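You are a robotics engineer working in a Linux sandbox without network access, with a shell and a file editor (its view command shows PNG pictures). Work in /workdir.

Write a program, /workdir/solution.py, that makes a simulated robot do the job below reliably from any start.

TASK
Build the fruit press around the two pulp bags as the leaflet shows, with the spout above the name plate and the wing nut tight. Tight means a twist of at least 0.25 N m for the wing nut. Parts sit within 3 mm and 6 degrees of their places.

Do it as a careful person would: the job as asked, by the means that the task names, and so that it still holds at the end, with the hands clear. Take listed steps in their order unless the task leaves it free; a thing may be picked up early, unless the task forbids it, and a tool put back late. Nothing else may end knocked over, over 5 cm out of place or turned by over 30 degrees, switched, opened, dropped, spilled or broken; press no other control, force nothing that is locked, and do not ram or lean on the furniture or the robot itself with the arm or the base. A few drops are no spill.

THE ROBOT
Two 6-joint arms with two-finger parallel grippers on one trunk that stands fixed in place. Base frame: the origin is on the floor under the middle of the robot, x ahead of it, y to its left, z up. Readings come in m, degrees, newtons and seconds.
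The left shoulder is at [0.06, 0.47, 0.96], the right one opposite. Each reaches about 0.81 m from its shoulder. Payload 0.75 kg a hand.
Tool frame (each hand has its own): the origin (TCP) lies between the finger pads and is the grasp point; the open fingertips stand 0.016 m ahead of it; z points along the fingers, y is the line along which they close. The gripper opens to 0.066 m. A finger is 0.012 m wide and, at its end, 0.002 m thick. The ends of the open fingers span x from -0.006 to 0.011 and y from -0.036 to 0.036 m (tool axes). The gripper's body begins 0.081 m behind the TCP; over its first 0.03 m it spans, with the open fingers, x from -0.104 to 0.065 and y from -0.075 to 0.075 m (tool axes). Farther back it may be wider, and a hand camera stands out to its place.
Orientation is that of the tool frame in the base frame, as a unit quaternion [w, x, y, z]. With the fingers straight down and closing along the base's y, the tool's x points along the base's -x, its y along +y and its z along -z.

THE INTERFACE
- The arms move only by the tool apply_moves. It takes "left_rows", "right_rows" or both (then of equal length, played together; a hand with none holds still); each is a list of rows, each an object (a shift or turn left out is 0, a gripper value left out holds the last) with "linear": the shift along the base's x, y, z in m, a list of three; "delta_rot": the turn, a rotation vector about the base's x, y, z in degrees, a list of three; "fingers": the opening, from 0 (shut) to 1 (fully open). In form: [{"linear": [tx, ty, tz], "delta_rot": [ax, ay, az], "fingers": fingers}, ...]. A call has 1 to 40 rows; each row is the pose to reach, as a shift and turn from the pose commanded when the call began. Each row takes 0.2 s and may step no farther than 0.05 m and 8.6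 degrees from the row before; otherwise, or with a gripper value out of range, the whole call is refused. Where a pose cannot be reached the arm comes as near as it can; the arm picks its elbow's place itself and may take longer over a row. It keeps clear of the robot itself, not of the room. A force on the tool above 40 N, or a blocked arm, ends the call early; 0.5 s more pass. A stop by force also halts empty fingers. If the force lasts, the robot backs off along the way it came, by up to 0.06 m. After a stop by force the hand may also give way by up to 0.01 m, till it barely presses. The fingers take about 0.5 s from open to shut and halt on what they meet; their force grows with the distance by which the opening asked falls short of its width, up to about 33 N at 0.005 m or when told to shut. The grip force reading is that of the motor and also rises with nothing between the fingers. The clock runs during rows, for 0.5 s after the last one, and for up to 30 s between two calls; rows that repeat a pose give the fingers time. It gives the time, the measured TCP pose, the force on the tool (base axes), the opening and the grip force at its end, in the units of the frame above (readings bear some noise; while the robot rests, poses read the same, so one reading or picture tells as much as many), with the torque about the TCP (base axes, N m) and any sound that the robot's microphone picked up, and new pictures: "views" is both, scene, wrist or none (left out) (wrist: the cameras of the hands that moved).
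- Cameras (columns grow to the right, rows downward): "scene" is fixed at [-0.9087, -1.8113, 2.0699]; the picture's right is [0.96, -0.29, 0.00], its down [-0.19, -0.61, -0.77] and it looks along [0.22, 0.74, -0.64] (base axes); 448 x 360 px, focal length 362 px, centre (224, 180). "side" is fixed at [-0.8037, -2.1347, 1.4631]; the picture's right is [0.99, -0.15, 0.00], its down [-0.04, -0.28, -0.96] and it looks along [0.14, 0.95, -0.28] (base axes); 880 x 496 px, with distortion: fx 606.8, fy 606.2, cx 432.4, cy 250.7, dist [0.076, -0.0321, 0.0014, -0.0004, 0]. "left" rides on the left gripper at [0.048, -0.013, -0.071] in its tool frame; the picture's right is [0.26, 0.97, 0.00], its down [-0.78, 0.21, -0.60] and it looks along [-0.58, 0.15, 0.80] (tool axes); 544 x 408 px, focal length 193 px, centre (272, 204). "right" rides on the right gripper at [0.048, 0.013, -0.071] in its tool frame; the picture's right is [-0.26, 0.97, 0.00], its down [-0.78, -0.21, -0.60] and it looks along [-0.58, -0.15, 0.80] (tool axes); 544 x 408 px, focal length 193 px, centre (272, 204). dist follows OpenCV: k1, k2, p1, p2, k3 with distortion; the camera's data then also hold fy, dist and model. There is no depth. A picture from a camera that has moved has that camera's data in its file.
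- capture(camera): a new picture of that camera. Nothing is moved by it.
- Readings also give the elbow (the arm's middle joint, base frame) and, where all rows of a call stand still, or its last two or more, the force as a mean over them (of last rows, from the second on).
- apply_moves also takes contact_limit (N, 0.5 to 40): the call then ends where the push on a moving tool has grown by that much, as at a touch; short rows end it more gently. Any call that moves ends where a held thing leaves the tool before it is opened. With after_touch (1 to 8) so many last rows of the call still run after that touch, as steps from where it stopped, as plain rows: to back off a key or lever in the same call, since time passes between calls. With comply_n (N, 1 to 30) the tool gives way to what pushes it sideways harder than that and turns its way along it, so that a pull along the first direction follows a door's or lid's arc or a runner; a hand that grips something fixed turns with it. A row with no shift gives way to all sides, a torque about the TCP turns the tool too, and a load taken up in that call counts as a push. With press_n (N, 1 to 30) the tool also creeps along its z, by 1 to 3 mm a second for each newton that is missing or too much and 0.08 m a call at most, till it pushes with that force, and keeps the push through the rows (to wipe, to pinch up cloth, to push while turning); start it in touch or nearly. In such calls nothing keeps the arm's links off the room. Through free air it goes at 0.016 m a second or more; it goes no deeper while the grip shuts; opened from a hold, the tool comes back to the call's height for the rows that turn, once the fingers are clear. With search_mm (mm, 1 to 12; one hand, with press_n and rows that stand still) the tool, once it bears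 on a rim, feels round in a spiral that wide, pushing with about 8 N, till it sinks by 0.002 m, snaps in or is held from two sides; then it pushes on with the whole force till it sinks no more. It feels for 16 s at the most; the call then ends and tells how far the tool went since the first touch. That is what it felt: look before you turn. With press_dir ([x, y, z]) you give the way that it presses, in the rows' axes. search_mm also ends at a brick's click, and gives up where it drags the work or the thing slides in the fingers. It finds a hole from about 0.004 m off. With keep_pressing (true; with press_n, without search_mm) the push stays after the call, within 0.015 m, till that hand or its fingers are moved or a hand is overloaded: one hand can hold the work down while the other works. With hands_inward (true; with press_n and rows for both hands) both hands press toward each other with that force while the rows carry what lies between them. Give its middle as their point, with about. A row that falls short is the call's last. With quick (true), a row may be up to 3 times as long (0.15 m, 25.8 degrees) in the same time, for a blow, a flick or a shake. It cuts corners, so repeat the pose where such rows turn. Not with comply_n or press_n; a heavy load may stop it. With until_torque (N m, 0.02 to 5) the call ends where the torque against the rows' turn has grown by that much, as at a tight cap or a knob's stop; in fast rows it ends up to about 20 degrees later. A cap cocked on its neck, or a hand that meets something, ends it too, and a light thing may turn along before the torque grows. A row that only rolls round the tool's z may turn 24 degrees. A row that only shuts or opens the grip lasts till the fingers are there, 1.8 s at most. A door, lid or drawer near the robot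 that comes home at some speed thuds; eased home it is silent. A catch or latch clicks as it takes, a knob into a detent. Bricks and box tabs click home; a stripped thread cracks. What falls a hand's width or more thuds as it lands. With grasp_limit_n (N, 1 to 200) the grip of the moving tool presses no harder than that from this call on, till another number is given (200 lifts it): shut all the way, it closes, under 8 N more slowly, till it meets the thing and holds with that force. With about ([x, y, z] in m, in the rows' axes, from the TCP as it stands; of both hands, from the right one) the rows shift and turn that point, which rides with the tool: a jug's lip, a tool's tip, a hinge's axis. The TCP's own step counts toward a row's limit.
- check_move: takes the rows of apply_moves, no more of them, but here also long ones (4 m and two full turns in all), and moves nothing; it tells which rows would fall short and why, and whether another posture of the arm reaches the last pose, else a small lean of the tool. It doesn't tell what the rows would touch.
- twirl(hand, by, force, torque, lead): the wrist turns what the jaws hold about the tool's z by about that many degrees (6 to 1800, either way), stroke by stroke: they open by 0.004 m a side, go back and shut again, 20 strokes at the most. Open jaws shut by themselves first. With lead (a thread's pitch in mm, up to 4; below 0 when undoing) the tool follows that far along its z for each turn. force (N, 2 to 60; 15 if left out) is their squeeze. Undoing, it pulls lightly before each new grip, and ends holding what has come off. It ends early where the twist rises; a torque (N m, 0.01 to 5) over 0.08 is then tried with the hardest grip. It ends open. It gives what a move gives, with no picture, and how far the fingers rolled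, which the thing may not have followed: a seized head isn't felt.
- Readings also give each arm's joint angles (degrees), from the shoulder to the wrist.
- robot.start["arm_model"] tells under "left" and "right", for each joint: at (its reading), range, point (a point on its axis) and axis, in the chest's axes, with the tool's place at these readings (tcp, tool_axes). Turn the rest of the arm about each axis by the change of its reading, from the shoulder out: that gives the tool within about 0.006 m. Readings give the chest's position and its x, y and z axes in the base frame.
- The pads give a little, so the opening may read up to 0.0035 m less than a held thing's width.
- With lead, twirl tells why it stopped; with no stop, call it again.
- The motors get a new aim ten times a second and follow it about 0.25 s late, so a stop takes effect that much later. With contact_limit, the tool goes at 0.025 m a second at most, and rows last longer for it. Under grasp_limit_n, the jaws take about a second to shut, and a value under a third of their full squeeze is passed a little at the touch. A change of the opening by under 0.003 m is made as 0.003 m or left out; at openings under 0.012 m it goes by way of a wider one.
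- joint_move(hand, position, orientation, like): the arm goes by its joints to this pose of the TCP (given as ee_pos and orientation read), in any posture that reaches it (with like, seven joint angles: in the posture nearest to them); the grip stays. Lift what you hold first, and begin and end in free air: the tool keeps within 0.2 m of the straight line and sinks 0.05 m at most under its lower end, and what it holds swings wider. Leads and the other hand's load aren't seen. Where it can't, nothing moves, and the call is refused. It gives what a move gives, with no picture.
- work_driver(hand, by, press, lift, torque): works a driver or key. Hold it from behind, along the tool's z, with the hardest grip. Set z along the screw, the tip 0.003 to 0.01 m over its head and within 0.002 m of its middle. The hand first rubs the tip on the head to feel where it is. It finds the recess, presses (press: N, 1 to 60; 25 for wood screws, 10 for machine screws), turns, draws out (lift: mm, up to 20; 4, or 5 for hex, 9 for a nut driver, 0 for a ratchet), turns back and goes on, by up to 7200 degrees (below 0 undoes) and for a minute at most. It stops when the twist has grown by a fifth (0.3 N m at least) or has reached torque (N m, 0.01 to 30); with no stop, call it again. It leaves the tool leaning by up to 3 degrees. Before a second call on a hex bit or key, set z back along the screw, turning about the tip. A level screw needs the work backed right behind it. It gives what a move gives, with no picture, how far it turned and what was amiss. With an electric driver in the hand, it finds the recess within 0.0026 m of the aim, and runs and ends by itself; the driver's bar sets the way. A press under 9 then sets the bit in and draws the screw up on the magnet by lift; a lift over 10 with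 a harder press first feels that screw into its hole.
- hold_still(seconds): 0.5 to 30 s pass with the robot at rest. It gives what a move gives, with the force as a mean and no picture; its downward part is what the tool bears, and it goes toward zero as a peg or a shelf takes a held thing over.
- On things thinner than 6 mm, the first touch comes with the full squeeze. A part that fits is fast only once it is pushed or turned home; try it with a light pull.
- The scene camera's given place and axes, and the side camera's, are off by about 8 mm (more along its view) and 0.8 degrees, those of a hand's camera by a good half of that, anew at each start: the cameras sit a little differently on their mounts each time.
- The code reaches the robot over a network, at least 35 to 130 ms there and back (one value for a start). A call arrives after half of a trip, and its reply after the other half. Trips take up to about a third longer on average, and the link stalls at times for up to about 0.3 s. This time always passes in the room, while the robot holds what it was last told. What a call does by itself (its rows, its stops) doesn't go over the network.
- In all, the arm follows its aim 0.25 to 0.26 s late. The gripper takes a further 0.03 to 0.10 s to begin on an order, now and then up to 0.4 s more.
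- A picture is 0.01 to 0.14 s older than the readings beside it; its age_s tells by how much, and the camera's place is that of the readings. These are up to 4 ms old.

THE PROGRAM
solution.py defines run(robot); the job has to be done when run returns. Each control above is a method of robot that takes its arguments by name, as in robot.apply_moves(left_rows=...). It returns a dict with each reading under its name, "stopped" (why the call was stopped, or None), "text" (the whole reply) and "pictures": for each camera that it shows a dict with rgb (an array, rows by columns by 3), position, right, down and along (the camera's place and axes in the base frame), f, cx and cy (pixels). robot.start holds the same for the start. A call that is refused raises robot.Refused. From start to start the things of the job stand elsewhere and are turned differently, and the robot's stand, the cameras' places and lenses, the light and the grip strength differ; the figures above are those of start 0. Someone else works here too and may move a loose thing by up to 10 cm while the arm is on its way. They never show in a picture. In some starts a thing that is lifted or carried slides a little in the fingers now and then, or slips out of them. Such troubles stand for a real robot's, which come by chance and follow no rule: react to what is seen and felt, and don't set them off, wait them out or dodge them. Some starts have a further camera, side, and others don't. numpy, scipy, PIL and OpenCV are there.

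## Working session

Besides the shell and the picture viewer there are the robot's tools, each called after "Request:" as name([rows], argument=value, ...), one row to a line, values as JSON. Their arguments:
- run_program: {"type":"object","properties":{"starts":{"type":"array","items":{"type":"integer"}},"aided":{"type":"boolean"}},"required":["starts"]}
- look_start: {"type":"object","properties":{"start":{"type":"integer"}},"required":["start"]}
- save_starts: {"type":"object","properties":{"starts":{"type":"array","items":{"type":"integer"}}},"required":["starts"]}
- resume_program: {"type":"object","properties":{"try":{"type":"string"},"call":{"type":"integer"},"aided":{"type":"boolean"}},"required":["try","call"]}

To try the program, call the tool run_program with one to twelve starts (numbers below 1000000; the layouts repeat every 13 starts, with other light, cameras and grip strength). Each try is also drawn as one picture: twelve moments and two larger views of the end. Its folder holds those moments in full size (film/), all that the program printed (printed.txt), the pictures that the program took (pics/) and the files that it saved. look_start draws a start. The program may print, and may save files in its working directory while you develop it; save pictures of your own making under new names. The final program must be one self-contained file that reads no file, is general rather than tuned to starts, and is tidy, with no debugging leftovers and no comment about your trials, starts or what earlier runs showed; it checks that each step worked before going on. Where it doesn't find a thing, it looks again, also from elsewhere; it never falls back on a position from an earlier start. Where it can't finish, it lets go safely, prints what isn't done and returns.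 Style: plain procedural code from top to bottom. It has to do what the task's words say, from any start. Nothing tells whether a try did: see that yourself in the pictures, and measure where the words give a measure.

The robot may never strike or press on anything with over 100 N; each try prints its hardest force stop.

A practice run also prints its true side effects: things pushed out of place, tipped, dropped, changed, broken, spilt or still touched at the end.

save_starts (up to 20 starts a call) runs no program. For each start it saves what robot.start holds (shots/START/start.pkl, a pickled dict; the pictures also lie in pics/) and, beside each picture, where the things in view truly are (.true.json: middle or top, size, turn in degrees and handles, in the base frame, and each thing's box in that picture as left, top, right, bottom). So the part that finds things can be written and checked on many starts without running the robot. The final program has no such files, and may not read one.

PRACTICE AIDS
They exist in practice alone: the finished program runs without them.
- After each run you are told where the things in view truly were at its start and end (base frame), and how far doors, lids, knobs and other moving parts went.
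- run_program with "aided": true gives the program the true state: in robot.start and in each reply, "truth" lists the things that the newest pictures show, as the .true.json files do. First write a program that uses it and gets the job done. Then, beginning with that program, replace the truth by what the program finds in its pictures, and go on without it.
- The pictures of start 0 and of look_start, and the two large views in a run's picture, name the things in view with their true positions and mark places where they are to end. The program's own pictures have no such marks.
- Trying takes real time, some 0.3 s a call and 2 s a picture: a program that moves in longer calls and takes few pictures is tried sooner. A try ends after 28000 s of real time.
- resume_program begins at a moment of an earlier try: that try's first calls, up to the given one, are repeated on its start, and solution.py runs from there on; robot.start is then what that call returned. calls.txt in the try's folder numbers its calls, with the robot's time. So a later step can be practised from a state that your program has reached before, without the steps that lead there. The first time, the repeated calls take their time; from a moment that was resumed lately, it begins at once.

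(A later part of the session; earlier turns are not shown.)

View /workdir/pics/m_left.png

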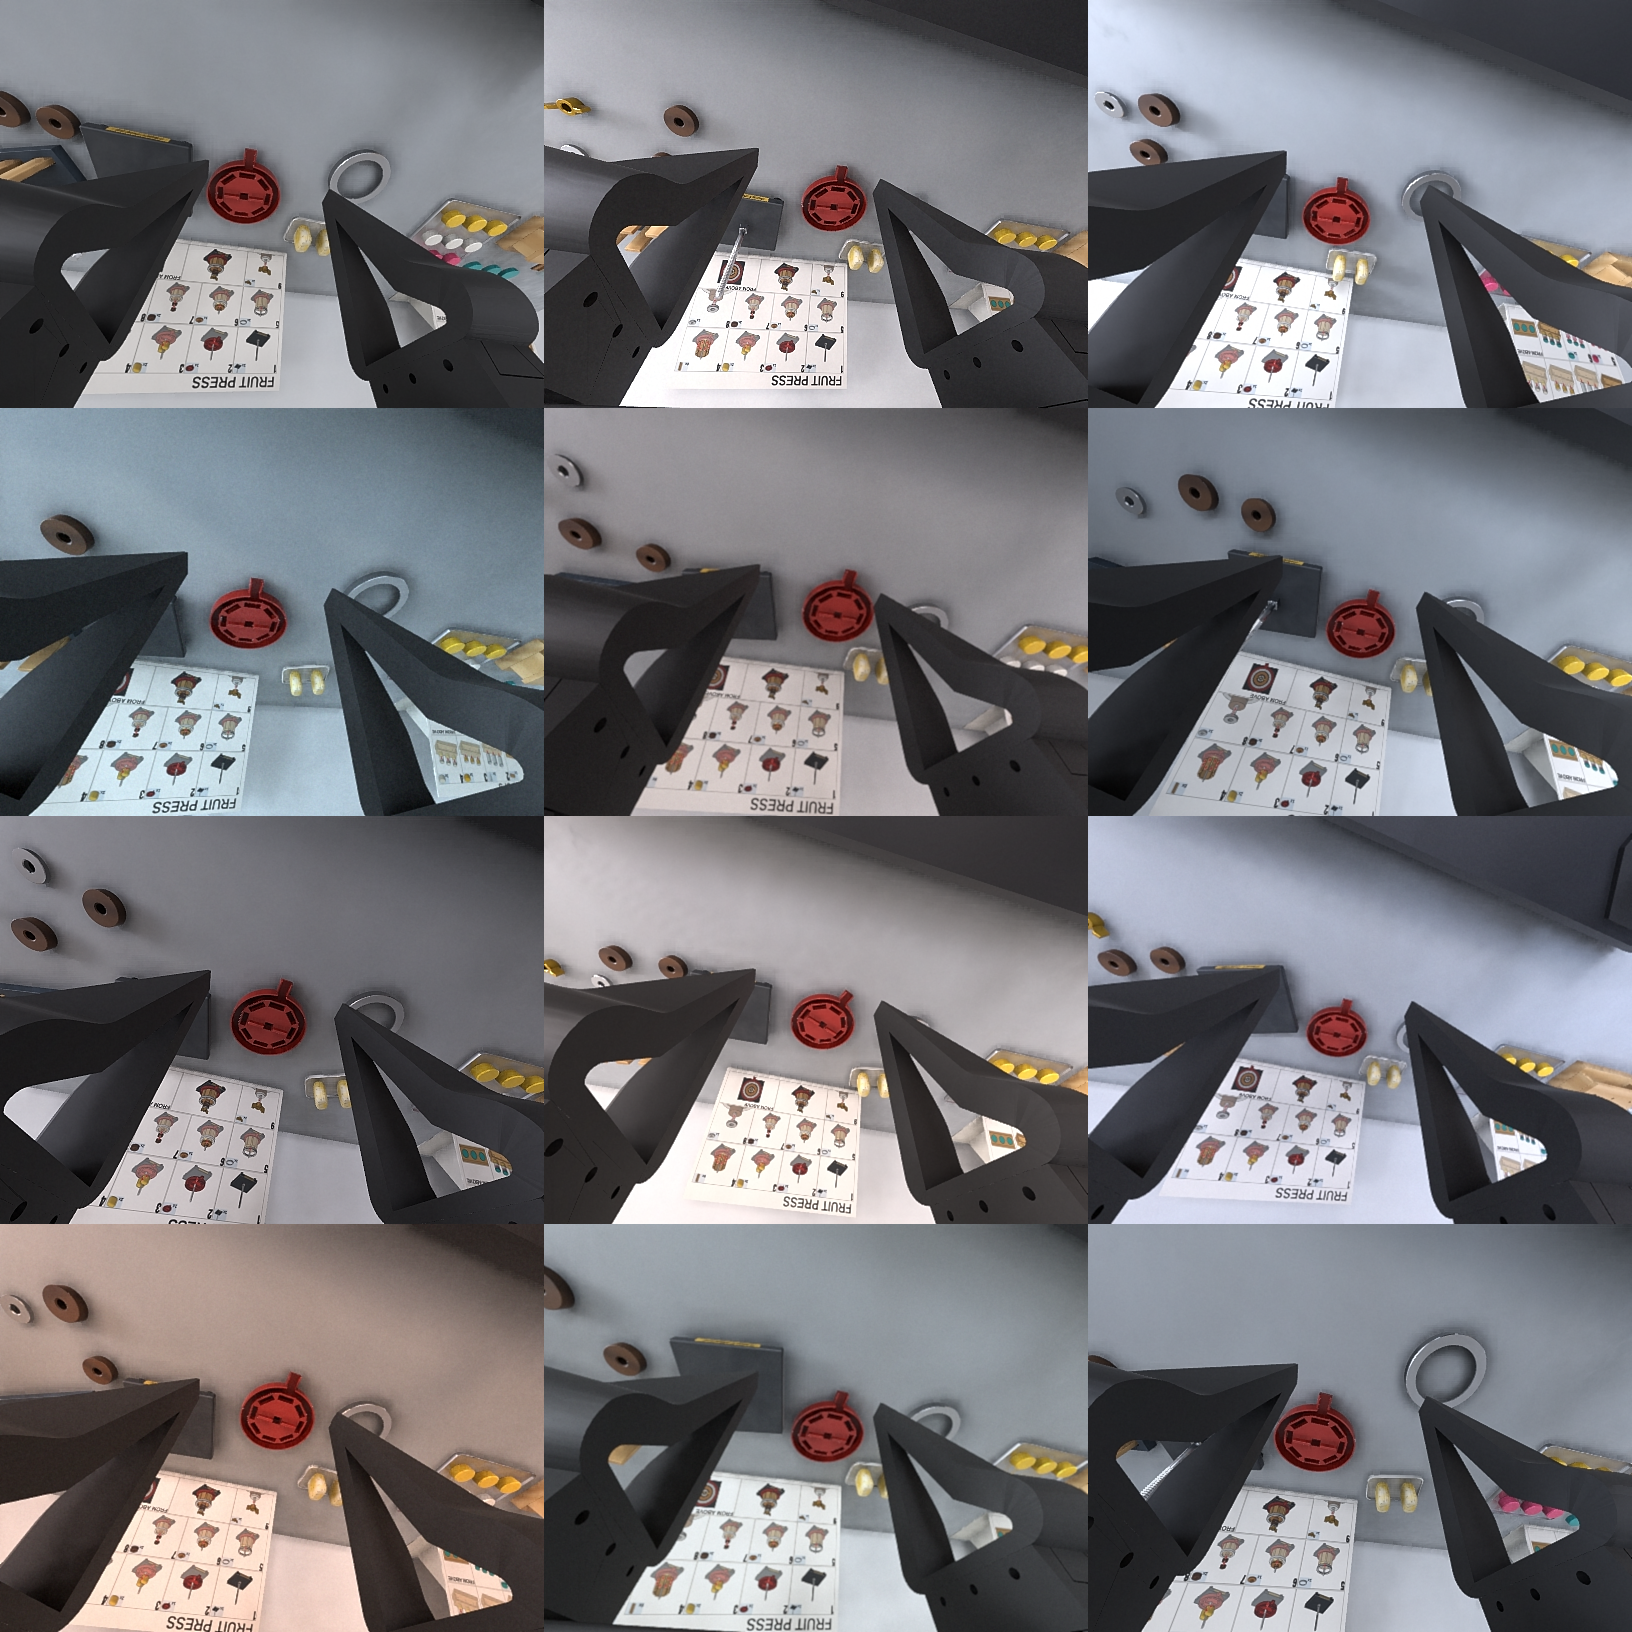

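View /workdir/pics/m_right.png

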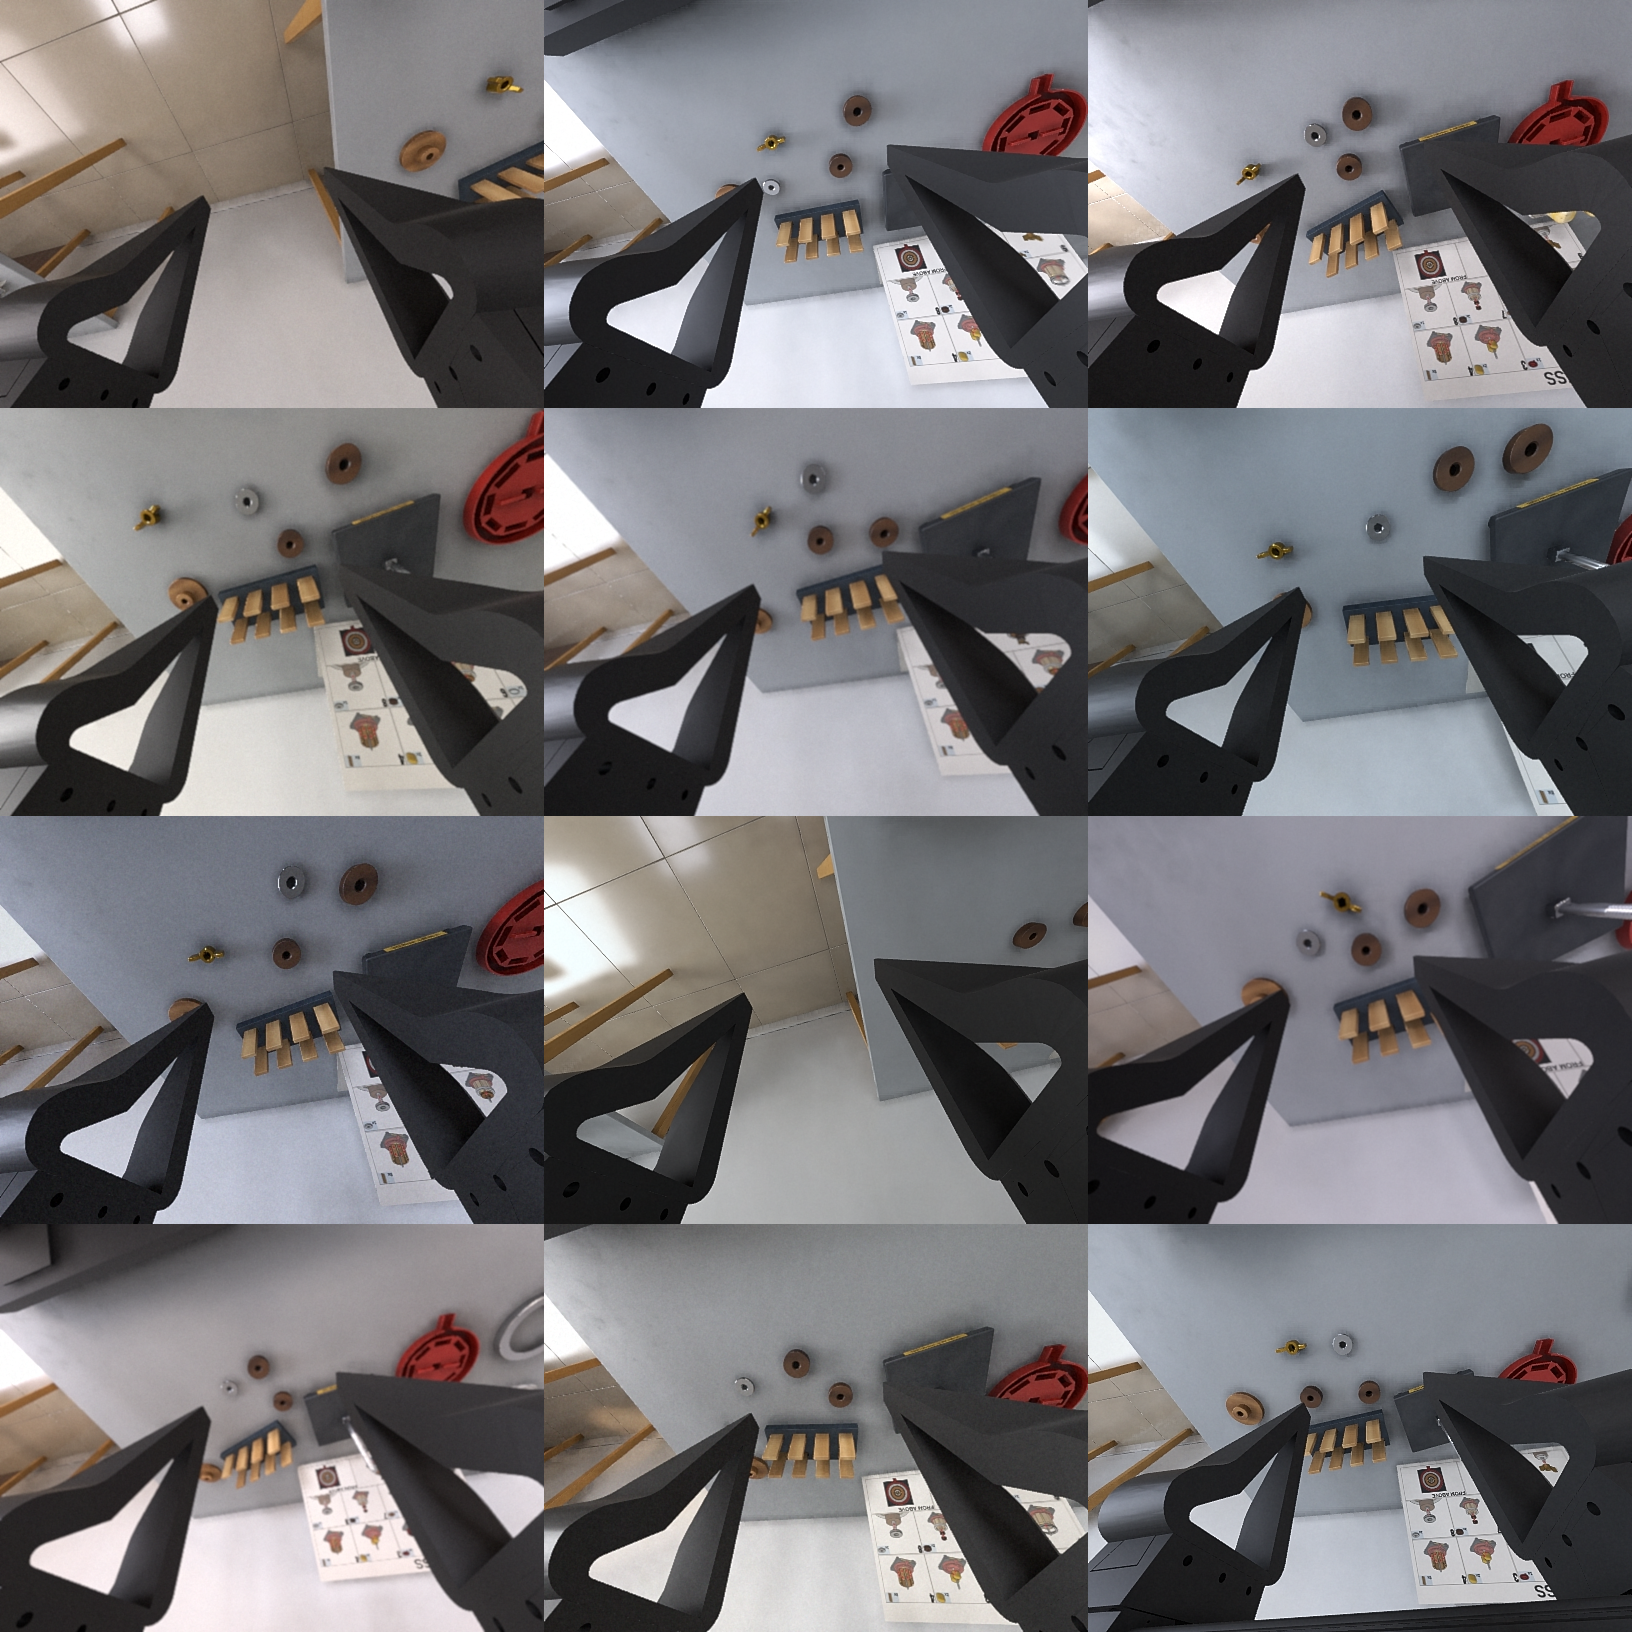

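View /workdir/pics/m_scene.png

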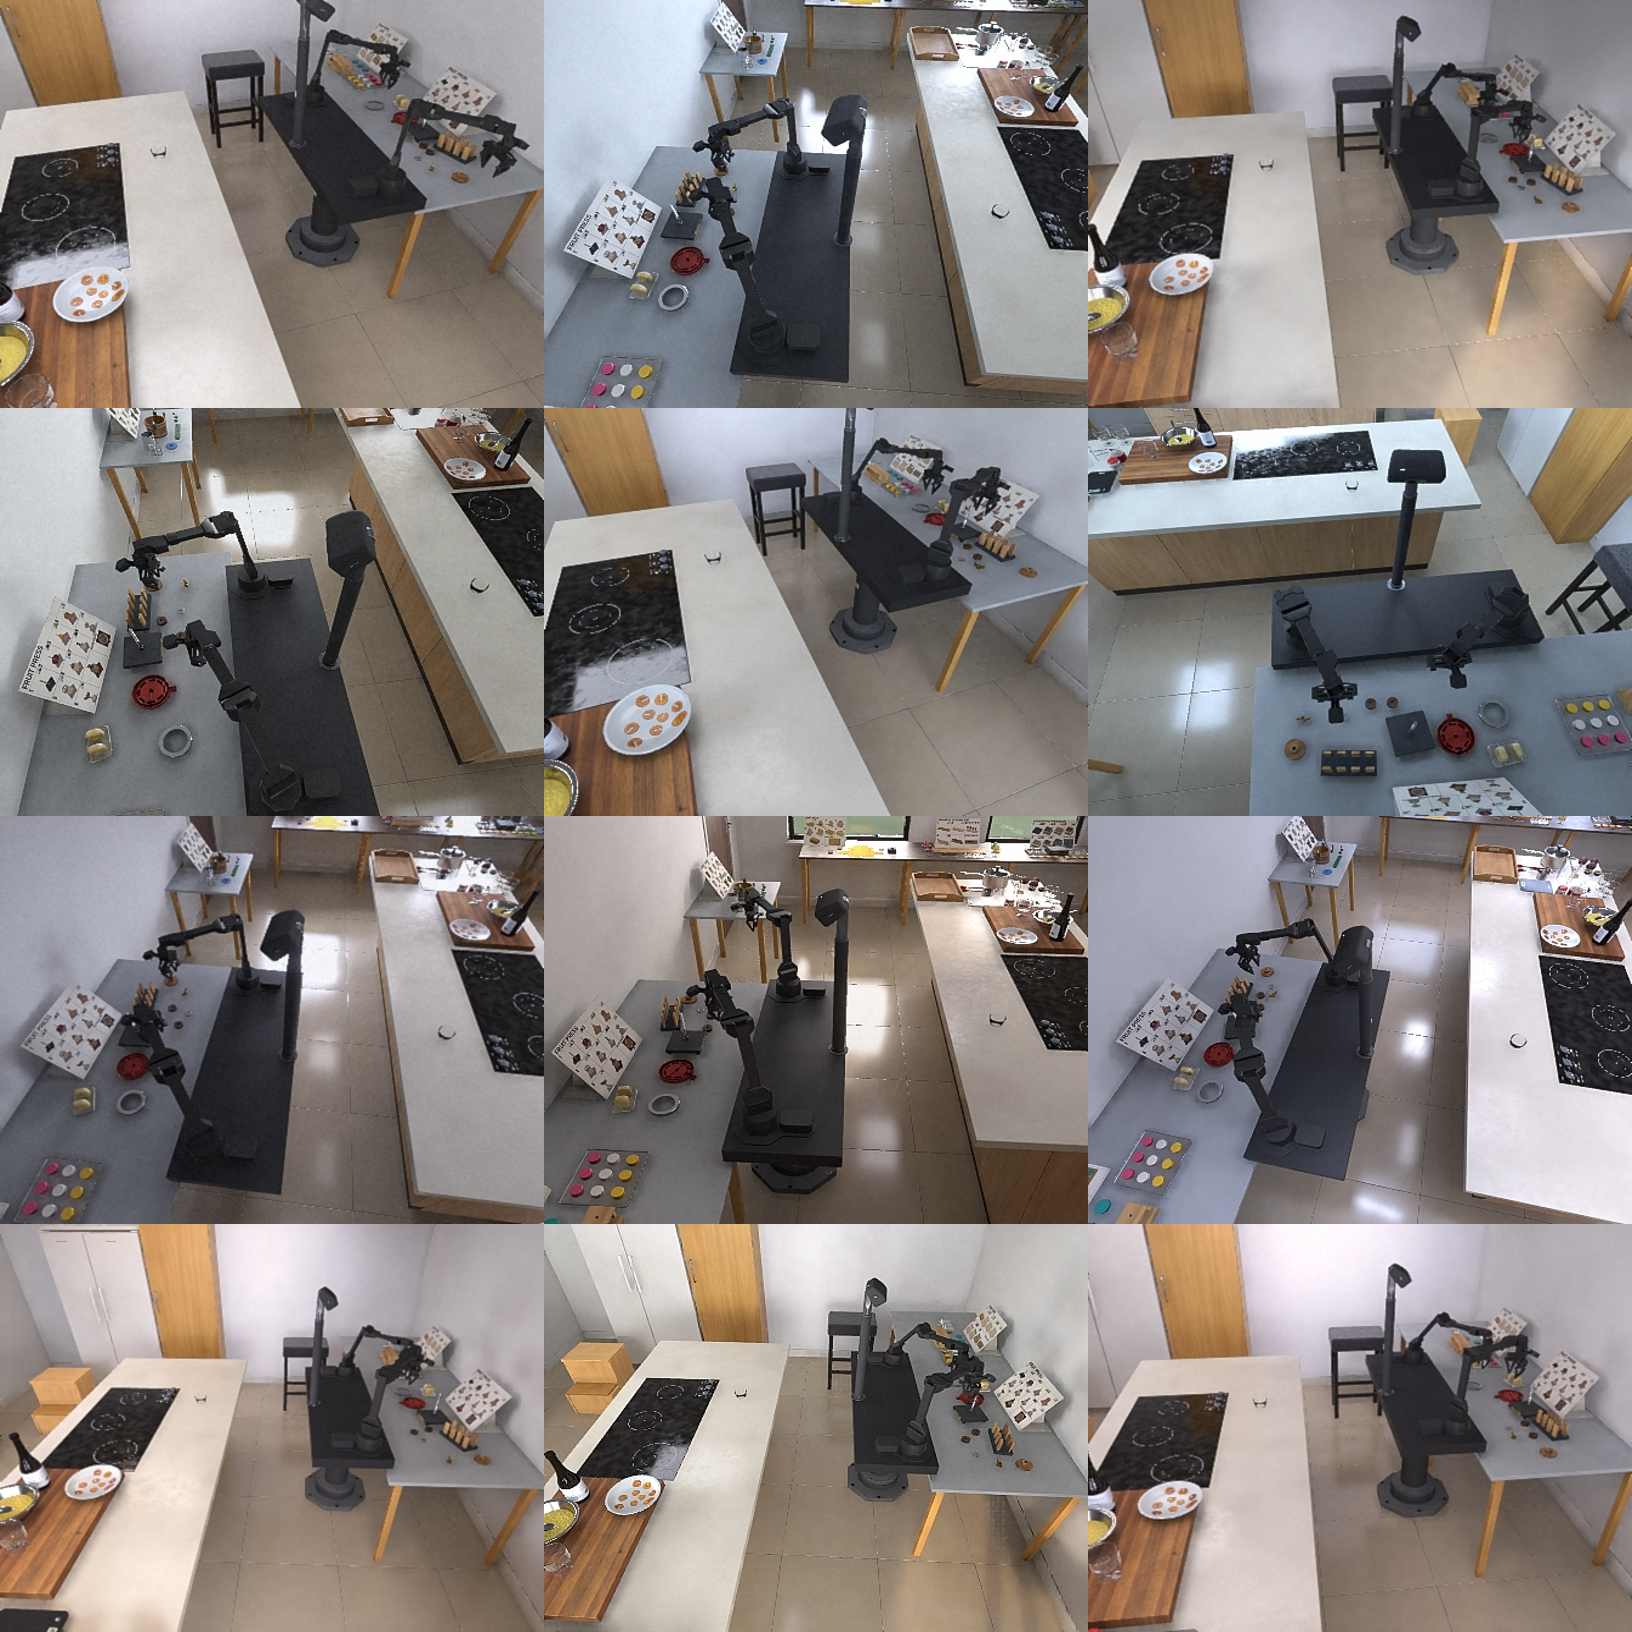

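```bash
cd /workdir; python3 -c "
import pickle,numpy as np
from scipy.spatial.transform import Rotation as Ro
np.set_printoptions(precision=4,suppress=True)
for s in range(13):
    d=pickle.load(open(f'shots/{s}/start.pkl','rb'))
    for h in ('left','right'):
        q=d[h+'_orientation'];R=Ro.from_quat(q[1:]+q[:1]).as_matrix();p=d['pictures'][h]
        print(s,h,R.T@(p['position']-d[h+'_ee_pos']),R.T@p['right'],R.T@p['along'],p['f'],p['cx'],p['cy'],p['age_s'])
"
```

```text
0 left [ 0.0496 -0.0133 -0.0716] [ 0.2554  0.9668 -0.0022] [-0.5757  0.1539  0.8032] 192.6 272.0 204.0 0.033
0 right [ 0.0483  0.0138 -0.0709] [-0.258   0.9662 -0.0011] [-0.575  -0.1526  0.8038] 192.6 272.0 204.0 0.032
1 left [ 0.0483 -0.0144 -0.0714] [0.2554 0.9668 0.0018] [-0.5777  0.1512  0.8021] 192.6 272.0 204.0 0.041
1 right [ 0.0488  0.0124 -0.0705] [-0.2562  0.9666  0.0015] [-0.5774 -0.1543  0.8018] 192.6 272.0 204.0 0.029
2 left [ 0.0494 -0.0128 -0.0713] [ 0.2561  0.9666 -0.0023] [-0.5756  0.1544  0.8031] 192.6 272.0 204.0 0.033
2 right [ 0.0475  0.0136 -0.0709] [-0.2562  0.9666 -0.0002] [-0.5763 -0.1526  0.8029] 192.6 272.0 204.0 0.044
3 left [ 0.0488 -0.0115 -0.0714] [ 0.2585  0.9659 -0.0004] [-0.5759  0.1545  0.8028] 192.6 272.0 204.0 0.033
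3 right [ 0.047   0.0135 -0.0708] [-0.254   0.9672  0.002 ] [-0.5748 -0.1528  0.8039] 192.6 272.0 204.0 0.021
4 left [ 0.048  -0.0116 -0.0713] [ 0.2552  0.9669 -0.0001] [-0.5783  0.1527  0.8015] 192.6 272.0 204.0 0.024
4 right [ 0.0474  0.0128 -0.071 ] [-0.2578  0.9662 -0.0031] [-0.5788 -0.1519  0.8012] 192.6 272.0 204.0 0.027
5 left [ 0.0493 -0.0125 -0.0713] [0.2569 0.9664 0.0011] [-0.5769  0.1524  0.8025] 192.6 272.0 204.0 0.033
5 right [ 0.0478  0.0137 -0.071 ] [-0.2551  0.9669 -0.0006] [-0.5768 -0.1517  0.8027] 192.6 272.0 204.0 0.045
6 left [ 0.0497 -0.0139 -0.0711] [0.257  0.9665 0.0018] [-0.576   0.1516  0.8032] 192.6 272.0 204.0 0.096
6 right [ 0.0492  0.0138 -0.0706] [-0.2557  0.9668  0.0022] [-0.5765 -0.1542  0.8025] 192.6 272.0 204.0 0.127
7 left [ 0.0464 -0.0119 -0.0715] [0.2564 0.9666 0.0011] [-0.5762  0.1518  0.8032] 192.6 272.0 204.0 0.045
7 right [ 0.0477  0.0116 -0.0708] [-0.2548  0.9669 -0.0006] [-0.5778 -0.1517  0.8019] 192.6 272.0 204.0 0.026
8 left [ 0.0465 -0.0127 -0.0713] [0.2562 0.9666 0.0015] [-0.577   0.1517  0.8026] 192.6 272.0 204.0 0.024
8 right [ 0.0481  0.0118 -0.0708] [-0.2559  0.9667  0.0006] [-0.5768 -0.1531  0.8024] 192.6 272.0 204.0 0.046
9 left [ 0.0485 -0.0139 -0.0713] [0.2547 0.967  0.0016] [-0.5771  0.1507  0.8025] 192.6 272.0 204.0 0.032
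9 right [ 0.0489  0.013  -0.0706] [-0.2567  0.9664  0.0005] [-0.5753 -0.1532  0.8034] 192.6 272.0 204.0 0.048
10 left [ 0.0464 -0.0129 -0.0712] [0.2575 0.9663 0.0001] [-0.576   0.1535  0.8028] 192.6 272.0 204.0 0.088
10 right [ 0.0479  0.0116 -0.0707] [-0.2552  0.9669  0.0006] [-0.5776 -0.1529  0.8019] 192.6 272.0 204.0 0.093
11 left [ 0.0491 -0.0116 -0.0714] [0.258  0.9662 0.0008] [-0.5767  0.1534  0.8025] 192.6 272.0 204.0 0.034
11 right [ 0.0478  0.0137 -0.0708] [-0.2557  0.9668  0.0027] [-0.5769 -0.1548  0.802 ] 192.6 272.0 204.0 0.024
12 left [ 0.0462 -0.0121 -0.0714] [0.2565 0.9665 0.0012] [-0.5758  0.1518  0.8033] 192.6 272.0 204.0 0.041
12 right [ 0.0476  0.0114 -0.0707] [-0.2549  0.9669 -0.0006] [-0.5753 -0.1512  0.8038] 192.6 272.0 204.0 0.044
```

```bash
mkdir -p /workdir/dev; cd /workdir; cat > dev/geo.py <<'E'
import numpy as np, json, pickle
from scipy.spatial.transform import Rotation as Ro
np.set_printoptions(precision=4,suppress=True,linewidth=160)
def ray(p,u,v):
    d=np.array(p['along'])+np.array(p['right'])*(u-p['cx'])/p['f']+np.array(p['down'])*(v-p['cy'])/p['f']
    return d/np.linalg.norm(d)
def onz(p,u,v,z):
    d=ray(p,u,v);o=np.array(p['position']);return o+d*(z-o[2])/d[2]
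def proj(p,X):
    d=np.asarray(X)-np.array(p['position']);z=d@np.array(p['along'])
    return np.stack([p['cx']+p['f']*(d@np.array(p['right']))/z,p['cy']+p['f']*(d@np.array(p['down']))/z],-1)
E
cd dev; python3 -c "
from geo import *
d=pickle.load(open('../shots/1/start.pkl','rb'));p=d['pictures']['left']
print(onz(p,302,260,.75),onz(p,290,202,.75),ray(p,302,388),ray(p,128,386))
p=d['pictures']['right']
print(onz(p,330,246,.75))
p=d['pictures']['scene']
for u,v in ((634-544,278),(668-544,203),(562-544,246),(601-544,178)): print(onz(p,u*448/544,v*360/408,.75),onz(p,u*448/544,v*360/408,1.0))
"
```

```text
[0.6771 0.2317 0.75  ] [0.4809 0.1316 0.75  ] [ 0.9188  0.356  -0.1705] [ 0.9554 -0.2434 -0.1674]
[ 0.7473 -0.1818  0.75  ]
[0.7161 0.2399 0.75  ] [0.5641 0.3414 1.    ]
[ 0.7169 -0.2121  0.75  ] [ 0.5648 -0.03    1.    ]
[1.1275 0.094  0.75  ] [0.9021 0.2215 1.    ]
[ 1.1554 -0.3716  0.75  ] [ 0.9251 -0.1609  1.    ]
```

```bash
cd /workdir; cat > dev/lib0.py <<'E'
import numpy as np, pickle, time
from scipy.spatial.transform import Rotation as Ro
np.set_printoptions(precision=4,suppress=True,linewidth=160)
DOWN=np.diag([-1.,1,-1])
S={}
LOG=[]
def quat(q): return Ro.from_quat(list(q[1:])+[q[0]]).as_matrix()
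def rot(v): return Ro.from_rotvec(v,degrees=True).as_matrix()
def init(robot):
    S['robot']=robot;S['r']=robot.start
    for h in ('left','right'):
        S[h]=[np.array(robot.start[h+'_ee_pos']),quat(robot.start[h+'_orientation'])]
def go(h,p=None,R=None,f=None,step=0.03,hold=0,**kw):
    p0,R0=S[h]
    p=p0 if p is None else np.array(p,float);R=R0 if R is None else R
    dv=Ro.from_matrix(R@R0.T).as_rotvec(degrees=True)
    n=int(max(1,np.ceil(np.linalg.norm(p-p0)/step),np.ceil(np.linalg.norm(dv)/7)))
    rows=[{'linear':list(map(float,(p-p0)*min(i,n)/n)),'delta_rot':list(map(float,dv*min(i,n)/n))} for i in range(1,n+1+hold)]
    if f is not None:
        for r in rows: r['fingers']=f
    r=S['robot'].apply_moves(**{h+'_rows':rows},**kw)
    S[h]=[p,R];S['r']=r
    e=np.array(r[h+'_ee_pos'])-p
    print(h,p,'err',e*1000,Ro.from_matrix(quat(r[h+'_orientation'])@R.T).as_rotvec(degrees=True),'F',r[h+'_force'],r[h+'_ft_torque'],'op',r[h+'_opening'],r[h+'_finger_force'],r['stopped'],r[h+'_joint angles'],'t',r['time'])
    return r
def snap(h,name=''):
    r=S['robot'].capture(camera=h)
    LOG.append(dict(name=name,cam=h,pic=r['pictures'][h],r={k:v for k,v in r.items() if k!='pictures'},last={k:v for k,v in S['r'].items() if k!='pictures'},cmd={a:(S[a][0].copy(),S[a][1].copy()) for a in ('left','right')}))
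    return r
def dump():
    pickle.dump(LOG,open('log.pkl','wb'))
E
cat > dev/e1.py <<'E'
def run(robot):
    init(robot)
    print(dir(robot))
    r=go('left',[.4,.15,1.1],DOWN)
    print(r['text']); print(r.keys())
    for y in (.14,.02,-.08):
        go('left',[.70,y,1.02],rot([0,0,-10])@rot([0,-35,0])@DOWN)
        r=snap('left')
    print(r['text']); print(r.keys())
    for y in (-.08,.02,.14):
        go('left',[.74,y,1.06],rot([0,0,-10])@rot([0,-55,0])@DOWN)
        snap('left')
    go('left',[.68,.12,.9],rot([0,0,-10])@rot([0,-35,0])@DOWN); snap('left')
    go('left',[.68,.03,.9],rot([0,0,-25])@rot([0,-35,0])@DOWN); snap('left')
    go('left',[.68,.14,.92],rot([0,0,-10])@rot([0,-35,0])@DOWN)
    go('left',[.55,.14,.88],DOWN); snap('left')
    go('left',[.53,.125,.81],DOWN); snap('left')
    go('left',[.52,.31,.82],DOWN); snap('left')
    go('left',[.66,.26,.85],DOWN); snap('left')
    go('left',[.4,.3,1.0],DOWN,f=0); snap('left')
    go('right',[.45,-.2,.83],DOWN); snap('right')
    go('right',[.45,-.36,.80],DOWN); snap('right')
    go('right',[.48,-.49,.83],DOWN); snap('right')
    go('right',[.48,-.49,.90],DOWN)
    go('right',[.62,-.31,.89],DOWN); snap('right')
    go('right',[.62,-.31,.89],rot([0,0,90])@DOWN); snap('right')
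    go('right',[.5,-.14,.89],rot([0,0,45])@DOWN); snap('right')
    go('right',[.5,-.14,1.0],rot([0,0,45])@DOWN); snap('right')
    go('right',[.578,-.07,1.0],rot([0,0,45])@DOWN); snap('right')
    go('right',[.578,-.07,1.0],rot([0,0,45])@DOWN,f=0); snap('right')
    dump()
E
cat dev/lib0.py dev/e1.py > solution.py
```

```text
(no output)
```

Request:
run_program(starts=[1], aided=true)

```text
start 1: the program ran to its end; ended at 42 s after 47 calls; force stops 0; side effects: none; picture: runs/002_start1/film.png
truly, at the start (base frame, m): press base middle [0.578, -0.07, 0.851], turned -91.0 degrees; juice pan middle [0.482, 0.125, 0.763], turned -85.0 degrees; pulp bag middle [0.646, 0.23, 0.781], turned -3.0 degrees; pulp bag middle [0.649, 0.29, 0.781], turned -3.0 degrees; basket stave middle [0.583, -0.232, 0.798], turned -91.0 degrees; basket stave middle [0.581, -0.284, 0.798], turned -91.0 degrees; basket stave middle [0.58, -0.336, 0.798], turned -91.0 degrees; basket stave middle [0.579, -0.388, 0.798], turned -91.0 degrees; basket stave middle [0.638, -0.233, 0.798], turned -91.0 degrees; basket stave middle [0.637, -0.285, 0.798], turned -91.0 degrees; basket stave middle [0.636, -0.337, 0.798], turned -91.0 degrees; basket stave middle [0.635, -0.389, 0.798], turned -91.0 degrees; basket hoop middle [0.499, 0.311, 0.758], turned -76.0 degrees; pressing plate middle [0.489, -0.489, 0.765], turned -83.0 degrees; spacer block middle [0.369, -0.181, 0.759], turned -90.0 degrees; spacer block middle [0.465, -0.229, 0.759], turned -84.0 degrees
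truly, at the end (base frame, m): press base middle [0.578, -0.07, 0.851], turned -91.0 degrees; juice pan middle [0.482, 0.125, 0.763], turned -85.0 degrees; pulp bag middle [0.646, 0.23, 0.781], turned -3.0 degrees; pulp bag middle [0.649, 0.29, 0.781], turned -3.0 degrees; basket stave middle [0.583, -0.232, 0.798], turned -91.0 degrees; basket stave middle [0.581, -0.284, 0.798], turned -91.0 degrees; basket stave middle [0.58, -0.336, 0.798], turned -91.0 degrees; basket stave middle [0.579, -0.388, 0.798], turned -91.0 degrees; basket stave middle [0.638, -0.233, 0.798], turned -91.0 degrees; basket stave middle [0.637, -0.285, 0.798], turned -91.0 degrees; basket stave middle [0.636, -0.337, 0.798], turned -91.0 degrees; basket stave middle [0.635, -0.389, 0.798], turned -91.0 degrees; basket hoop middle [0.499, 0.311, 0.758], turned -76.0 degrees; pressing plate middle [0.489, -0.489, 0.765], turned -83.0 degrees; spacer block middle [0.369, -0.181, 0.759], turned -90.0 degrees; spacer block middle [0.465, -0.229, 0.759], turned -84.0 degrees
 None [34.0, 58.5, 0.0, 2.1, -6.8, 126.8, 46.7] t 16.5
left [0.52 0.31 0.82] err [ 54.2  72.4 199.1] [10.9453  4.0325 16.8212] F [3.4, -0.3, 2.6] [0.05, -0.07, -0.01] op 0.0661 0.0 stopped in row 7 (left hand): the arm was blocked; the commanded pose is now the measured one [12.9, 58.0, 0.0, 2.7, -10.7, 126.6, 24.0] t 19.1
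left [0.66 0.26 0.85] err [-82.5 121.6 160.7] [11.1755  4.8389 16.4752] F [-2.0, -1.0, -4.2] [0.05, 0.09, -0.09] op 0.0661 0.0 None [12.9, 56.1, 0.0, 8.6, -10.3, 123.4, 24.3] t 20.1
left [0.4 0.3 1. ] err [-80.1 123.5 176.9] [10.6007  3.4568 17.0533] F [5.7, -1.3, 4.6] [-0.1, -0.05, -0.15] op 0.0 25.5 None [16.3, -9.7, 0.0, 78.8, -9.2, 118.2, 29.5] t 23.2
right [ 0.45 -0.2   0.83] err [-7.7 -1.6 -0.6] [-0.5729  0.4584  0.3438] F [-6.4, -3.2, 0.7] [-0.04, -0.01, -0.07] op 0.0661 0.0 None [35.1, 32.4, 0.0, 88.0, -0.2, 60.3, 34.9] t 25.7
right [ 0.45 -0.36  0.8 ] err [-3.9  0.  -4.6] [ 0.      0.573  -0.3438] F [6.4, 1.7, -2.7] [-0.08, 0.05, -0.04] op 0.0661 0.0 None [15.8, 26.4, 0.0, 107.3, 0.2, 47.0, 15.9] t 27.6
right [ 0.48 -0.49  0.83] err [-8.8  1.1 -6.8] [ 0.6875  1.0313 -0.1146] F [-2.0, 0.9, -1.7] [-0.02, -0.04, -0.06] op 0.0661 0.1 None [-2.9, 24.7, 0.0, 103.3, 0.8, 53.2, -3.4] t 29.3
right [ 0.48 -0.49  0.9 ] err [ -6.7   1.8 -10.5] [0.9167 1.4896 0.2292] F [-0.6, -0.2, -3.4] [0.02, -0.06, 0.04] op 0.0661 0.1 None [-2.9, 18.5, 0.0, 98.5, 0.8, 64.6, -3.5] t 30.6
right [ 0.62 -0.31  0.89] err [-4.  -2.8 -4.9] [0.2292 0.573  0.3438] F [-13.1, -4.3, -1.1] [0.01, 0.03, 0.1] op 0.0661 0.1 None [15.6, 54.9, 0.0, 34.9, 0.5, 90.8, 15.2] t 32.7
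right [ 0.62 -0.31  0.89] err [-3.1 -0.6 -5. ] [ 0.4051  2.3498 -0.6482] F [-13.1, -4.0, -1.9] [0.02, -0.02, -0.11] op 0.0661 0.0 None [15.6, 58.6, 0.0, 27.8, 1.0, 95.7, -73.7] t 36.0
right [ 0.5  -0.14  0.89] err [ -2.8  -1.5 -14. ] [-0.0407  1.5956  0.5394] F [8.6, 7.1, 0.0] [-0.01, 0.06, 0.08] op 0.0661 0.1 None [36.6, 45.7, 0.0, 54.2, 0.9, 81.6, -9.1] t 38.1
right [ 0.5  -0.14  1.  ] err [-0.6 -0.3 -4.3] [0.3721 0.8982 0.2838] F [-10.0, -7.6, -3.3] [-0.02, 0.03, 0.04] op 0.0661 0.0 None [36.6, 47.5, 0.0, 27.6, 0.9, 105.5, -8.5] t 39.6
right [ 0.578 -0.07   1.   ] err [-74.3 -67.2  -4. ] [0.3283 1.0045 0.178 ] F [-5.9, -5.9, -1.0] [0.03, -0.04, 0.07] op 0.0661 0.0 None [36.6, 52.8, 0.0, 17.4, 0.9, 110.5, -8.4] t 40.6
right [ 0.578 -0.07   1.   ] err [-73.3 -66.8  -3.7] [0.2224 0.9606 0.178 ] F [-2.2, -1.5, 0.3] [0.08, -0.04, 0.06] op 0.0 25.8 None [36.6, 54.8, 0.0, 13.4, 0.8, 112.5, -8.4] t 41.9
```

```bash
cd /workdir; ls runs runs/002_start1 runs/002_start1/pics runs/002_start1/film; head -c 7000 runs/002_start1/printed.txt; head -5 runs/002_start1/calls.txt | cut -c1-400
```

```text
runs:
002_start1

runs/002_start1:
calls.txt
film
film.png
log.pkl
pics
printed.txt
solution.py

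runs/002_start1/film:
00_0s.png
01_5s.png
02_5s.png
03_10s.png
04_15s.png
05_23s.png
06_23s.png
07_29s.png
08_36s.png
09_42s.png
10_42s.png
11_42s.png

runs/002_start1/pics:
000_left.json
000_left.png
000_right.json
000_right.png
000_scene.json
000_scene.png
000_side.json
000_side.png
003_left.json
003_left.png
005_left.json
005_left.png
008_left.json
008_left.png
010_left.json
010_left.png
012_left.json
012_left.png
014_left.json
014_left.png
017_left.json
017_left.png
019_left.json
019_left.png
023_left.json
023_left.png
025_left.json
025_left.png
027_left.json
027_left.png
029_left.json
029_left.png
032_left.json
032_left.png
034_right.json
034_right.png
036_right.json
036_right.png
039_right.json
039_right.png
042_right.json
042_right.png
045_right.json
045_right.png
047_right.json
047_right.png
049_right.json
049_right.png
051_right.json
051_right.png
054_right.json
054_right.png
['Refused', '__class__', '__delattr__', '__dict__', '__dir__', '__doc__', '__eq__', '__firstlineno__', '__format__', '__ge__', '__getattr__', '__getattribute__', '__getstate__', '__gt__', '__hash__', '__init__', '__init_subclass__', '__le__', '__lt__', '__module__', '__ne__', '__new__', '__reduce__', '__reduce_ex__', '__repr__', '__setattr__', '__sizeof__', '__static_attributes__', '__str__', '__subclasshook__', '__weakref__', '_answer', '_n', 'start']
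left [0.4  0.15 1.1 ] err [ 1.  -1.2 -6.5] [0.4584 0.9167 0.2292] F [-2.4, 1.7, -3.7] [0.05, -0.05, 0.08] op 0.0661 0.1 None [43.2, 26.2, 0.0, 46.3, 0.3, 108.6, 43.4] t 1.9
time: 1.9
left_ee_pos: [0.401, 0.1488, 1.0935]
left_orientation: [-0.008, -0.002, 1.0, 0.004]
left_force: [-2.4, 1.7, -3.7]
left_ft_torque: [0.05, -0.05, 0.08]
left_opening: 0.0661
left_finger_force: 0.1
left_joint angles: [43.2, 26.2, 0.0, 46.3, 0.3, 108.6, 43.4]
left_elbow: [0.1962, 0.343, 1.2028]
right_ee_pos: [0.3412, -0.2425, 1.0624]
right_orientation: [-0.008, -0.001, 1.0, -0.008]
right_force: [-1.3, -2.0, -1.2]
right_ft_torque: [0.09, 0.0, 0.05]
right_opening: 0.0661
right_finger_force: 0.1
right_joint angles: [39.0, 1.2, 0.0, 88.1, -0.1, 91.9, 38.9]
right_elbow: [0.1109, -0.4278, 1.259]
left joints allow a turn about the tool's z of: [210.0, -130.0]
chest position: [0.0, -0.0001, 0.9601]
chest axes: [[1.0, 0.0, 0.0], [0.0, 1.0, 0.0], [0.0, 0.0, 1.0]]
dict_keys(['stopped', 'text', 'time', 'left_ee_pos', 'left_orientation', 'left_force', 'left_ft_torque', 'left_opening', 'left_finger_force', 'left_joint angles', 'left_elbow', 'right_ee_pos', 'right_orientation', 'right_force', 'right_ft_torque', 'right_opening', 'right_finger_force', 'right_joint angles', 'right_elbow', "left joints allow a turn about the tool's z of", 'chest position', 'chest axes', 'truth', 'pictures'])
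left [0.7  0.14 1.02] err [-162.     4.1   41.3] [ 0.9623 19.4476  4.9619] F [-4.0, 2.3, -0.8] [-0.1, -0.03, 0.05] op 0.0661 0.0 None [36.7, 48.6, 0.0, 13.6, -7.1, 103.6, 29.6] t 4.0
left [0.7  0.02 1.02] err [-162.2  124.2   40.5] [ 1.0816 19.5516  4.9944] F [-2.3, 1.2, 0.5] [-0.07, -0.04, 0.05] op 0.0661 0.0 None [36.7, 49.0, 0.0, 12.9, -7.1, 104.1, 29.5] t 5.0
left [ 0.7  -0.08  1.02] err [-161.7  223.9   40.8] [ 1.0312 19.4394  4.7425] F [-3.2, 1.9, 1.1] [-0.03, 0.03, 0.08] op 0.0661 0.0 None [36.7, 49.1, 0.0, 12.8, -7.1, 104.0, 29.3] t 5.8
taken
dict_keys(['stopped', 'text', 'taken', 'truth', 'pictures'])
left [ 0.74 -0.08  1.06] err [-157.2  223.2   39.4] [ 1.0508 22.3156  4.855 ] F [5.9, -3.5, 6.9] [0.0, 0.15, 0.07] op 0.0661 0.0 None [36.9, 52.7, 0.0, 2.2, -15.5, 95.7, 27.2] t 7.2
left [0.74 0.02 1.06] err [-155.2  127.4   38.9] [ 1.3928 22.6132  4.4904] F [-2.1, 0.3, 0.0] [0.02, 0.13, 0.02] op 0.0661 0.0 stopped in row 4 (left hand): the arm was blocked; the commanded pose is now the measured one [36.4, 52.6, 0.0, 2.2, -15.0, 95.9, 26.2] t 9.1
left [0.74 0.14 1.06] err [-156.1    7.9   38.4] [ 1.517  22.8561  4.5421] F [6.2, -2.1, 4.7] [-0.09, -0.09, 0.03] op 0.0661 0.0 None [36.4, 52.7, 0.0, 2.1, -15.0, 96.2, 26.2] t 10.0
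left [0.68 0.12 0.9 ] err [-97.9  27.4 196.1] [-1.0223  3.856   4.7602] F [5.8, -4.5, 5.8] [0.03, -0.09, -0.02] op 0.0661 0.0 None [36.4, 52.8, 0.0, 2.1, -14.5, 96.8, 26.2] t 10.9
left [0.68 0.03 0.9 ] err [-94.4 111.2 180.9] [ 0.3522  4.7515 18.7596] F [-1.8, 1.0, -4.7] [0.09, 0.06, 0.0] op 0.0661 0.2 None [36.5, 51.2, 0.0, 8.4, -14.0, 93.2, 26.4] t 11.8
left [0.68 0.14 0.92] err [-88.8  90.1 180.8] [ 1.8227  8.5986 17.2944] F [2.4, -0.6, -1.5] [-0.01, -0.03, -0.14] op 0.0661 0.0 None [30.0, 51.3, 0.0, 2.1, -17.4, 105.2, 29.0] t 13.3
left [0.55 0.14 0.88] err [-41.1  88.3 208. ] [ 5.8657 -4.9456 15.1818] F [5.1, -3.1, 4.7] [0.02, -0.11, -0.06] op 0.0661 0.1 None [31.3, 50.7, 0.0, 2.0, -9.6, 126.8, 40.7] t 15.3
left [0.53  0.125 0.81 ] err [-26.5  68.7 205.8] [ 9.2133  1.9578 16.3536] F [7.2, -3.9, 4.8] [0.0, -0.09, -0.03] op 0.0661 0.0 None [34.0, 58.5, 0.0, 2.1, -6.8, 126.8, 46.7] t 16.5
left [0.52 0.31 0.82] err [ 54.2  72.4 199.1] [10.9453  4.0325 16.8212] F [3.4, -0.3, 2.6] [0.05, -0.07, -0.01] op 0.0661 0.0 stopped in row 7 (left hand): the arm was blocked; the commanded pose is now the measured one [12.9, 58.0, 0.0, 2.7, -10.7, 126.6, 24.0] t 19.1
left [0.66 0.26 0.85] err [-82.5 121.6 160.7] [11.1755  4.8389 16.4752] F [-2.0, -1.0, -4.2] [0.05, 0.09, -0.09] op 0.0661 0.0 None [12.9, 56.1, 0.0, 8.6, -10.3, 123.4, 24.3] t 20.1
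left [0.4 0.3 1. ] err [-80.1 123.5 176.9] [10.6007  3.4568 17.0533] F [5.7, -1.3, 4.6] [-0.1, -0.05, -0.15] op 0.0 25.5 None [16.3, -9.7, 0.0, 78.8, -9.2, 118.2, 29.5] t 23.2
right [ 0.45 -0.2   0.83] err [-7.7 -1.6 -0.6] [-0.5729  0.4584  0.3438] F [-6.4, -3.2, 0.7] [-0.04, -0.01, -0.07] op 0.0661 0.0 None [35.1, 32.4, 0.0, 88.0, -0.2, 60.3, 34.9] t 25.7
right [ 0.45 -0.36  0.8 ] err [-3.9  0.  -4.6] [ 0.      0.573  -0.3438] F [6.4, 1.7, -2.7] [-0.08, 0.05, -0.04] op 0.0661 0.0 None [15.8, 26.4, 0.0, 107.3, 0.2, 47.0, 15.9] t 27.6
right [ 0.48 -0.49  0.83] err [-8.8  1.1 -6.8] [ 0.6875  1.0313 -0.1146] F [-2.0, 0.9, -1.7] [-0.02, -0.04, -0.06] op 0.0661 0.1 None [-2.9, 24.7, 0.0, 103.3, 0.8, 53.2, -3.4] t 29.3
right [ 0.48 -0.49  0.9 ] err [ -6.7   1.8 -10.5] [0.9167 1.4896 0.2292] F [-0.6, -0.2, -3.4] [0.02, -0.06, 0.04] op 0.0661 0.1 None [-2.9, 18.5, 0.0, 98.5, 0.8, 64.6, -3.5] t 30.6
right [ 0.62 -0.31  0.89] err [-4.  -2.8 -4.9] [0.2292 0.573  0.3438] F [-13.1, -4.3, -1.1] [0.01, 0.03, 0.1] op 0.0661 0.1 None [15.6, 54.9, 0.0, 34.9, 0.5, 90.8, 15.2] t 32.7
right [ 0.62 -0.31  0.89] err [-3.1 -0.6 -5. ] [ 0.4051  2.3498 -0.6482] F [-13.1, -4.0, -1.9] [0.02, -0.02, -0.11] op 0.0661 0.0 None [15.6, 58.6, 0.0, 27.8, 1.0, 95.7, -73.7] t 36.0
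right [ 0.5  -0.14  0.89] err [ -2.8  -1.5 -14. ] [-0.0407  1.5956  0.5394] F [8.6, 7.1, 0.0] [-0.01, 0.06, 0.08] op 0.0661 0.1 None [36.6, 45.7, 0.0, 54.2, 0.9, 81.6, -9.1] t 38.1
right [ 0.5  -0.14  1.  ] err [-0.6 -0.3 -4.3] [0.3721 0.8982 0.2838] F [-10.0, -7.6, -3.3] [-0.02, 0.03, 0.04] op 0.0661 0.0 None [36.6, 47.5, 0.0, 27.6, 0.9, 105.5, -8.5] t 39.6
right [ 0.578 -0.07   1.   ] err [-74.3 -67.2  -4. ] [0.3283 1.0045 0.178 ] F [-5.9, -5.9, -1.0] [0.03, -0.04, 0.07] op 0.0661 0.0 None [36.6, 52.8, 0.0, 17.4, 0.9, 110.5, -8.4] t 40.6
right [ 0.578 -0.07   1.   ] err [-73.3 -66.8  -3.7] [0.2224 0.9606 0.178 ] F [-2.2, -1.5, 0.3] [0.08, -0.04, 0.06] op 0.0 25.8 None [36.6, 54.8, 0.0, 13.4, 0.8, 112.5, -8.4] t 41.9
1 1.9 s apply_moves
2 4.0 s apply_moves
3 4.1 s capture
4 5.0 s apply_moves
5 5.0 s capture
```

View /workdir/runs/002_start1/film.png

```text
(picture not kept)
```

```bash
cd /workdir; cat > dev/mont.py <<'E'
import sys
from PIL import Image, ImageDraw
out=sys.argv[1];cols=int(sys.argv[2]);sc=float(sys.argv[3]);fs=sys.argv[4:]
ims=[Image.open(f).convert('RGB') for f in fs]
w=int(max(i.size[0] for i in ims)*sc);h=int(max(i.size[1] for i in ims)*sc)
M=Image.new('RGB',(w*cols,h*((len(ims)+cols-1)//cols)))
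for i,(im,f) in enumerate(zip(ims,fs)):
    im=im.resize((int(im.size[0]*sc),int(im.size[1]*sc)),Image.LANCZOS)
    ImageDraw.Draw(im).text((3,3),f.split('/')[-1],fill=(255,255,0))
    M.paste(im,((i%cols)*w,(i//cols)*h))
M.save(out)
E
python3 -c "
from PIL import Image
im=Image.open('runs/002_start1/pics/014_left.png').rotate(180).resize((1632,1224),Image.LANCZOS);im.save('pics/a.png')"
cd runs/002_start1/pics; python3 ../../../dev/mont.py /workdir/pics/b.png 2 1.5 034_right.png 036_right.png 039_right.png 042_right.png 045_right.png 047_right.png
```

```text
(no output)
```

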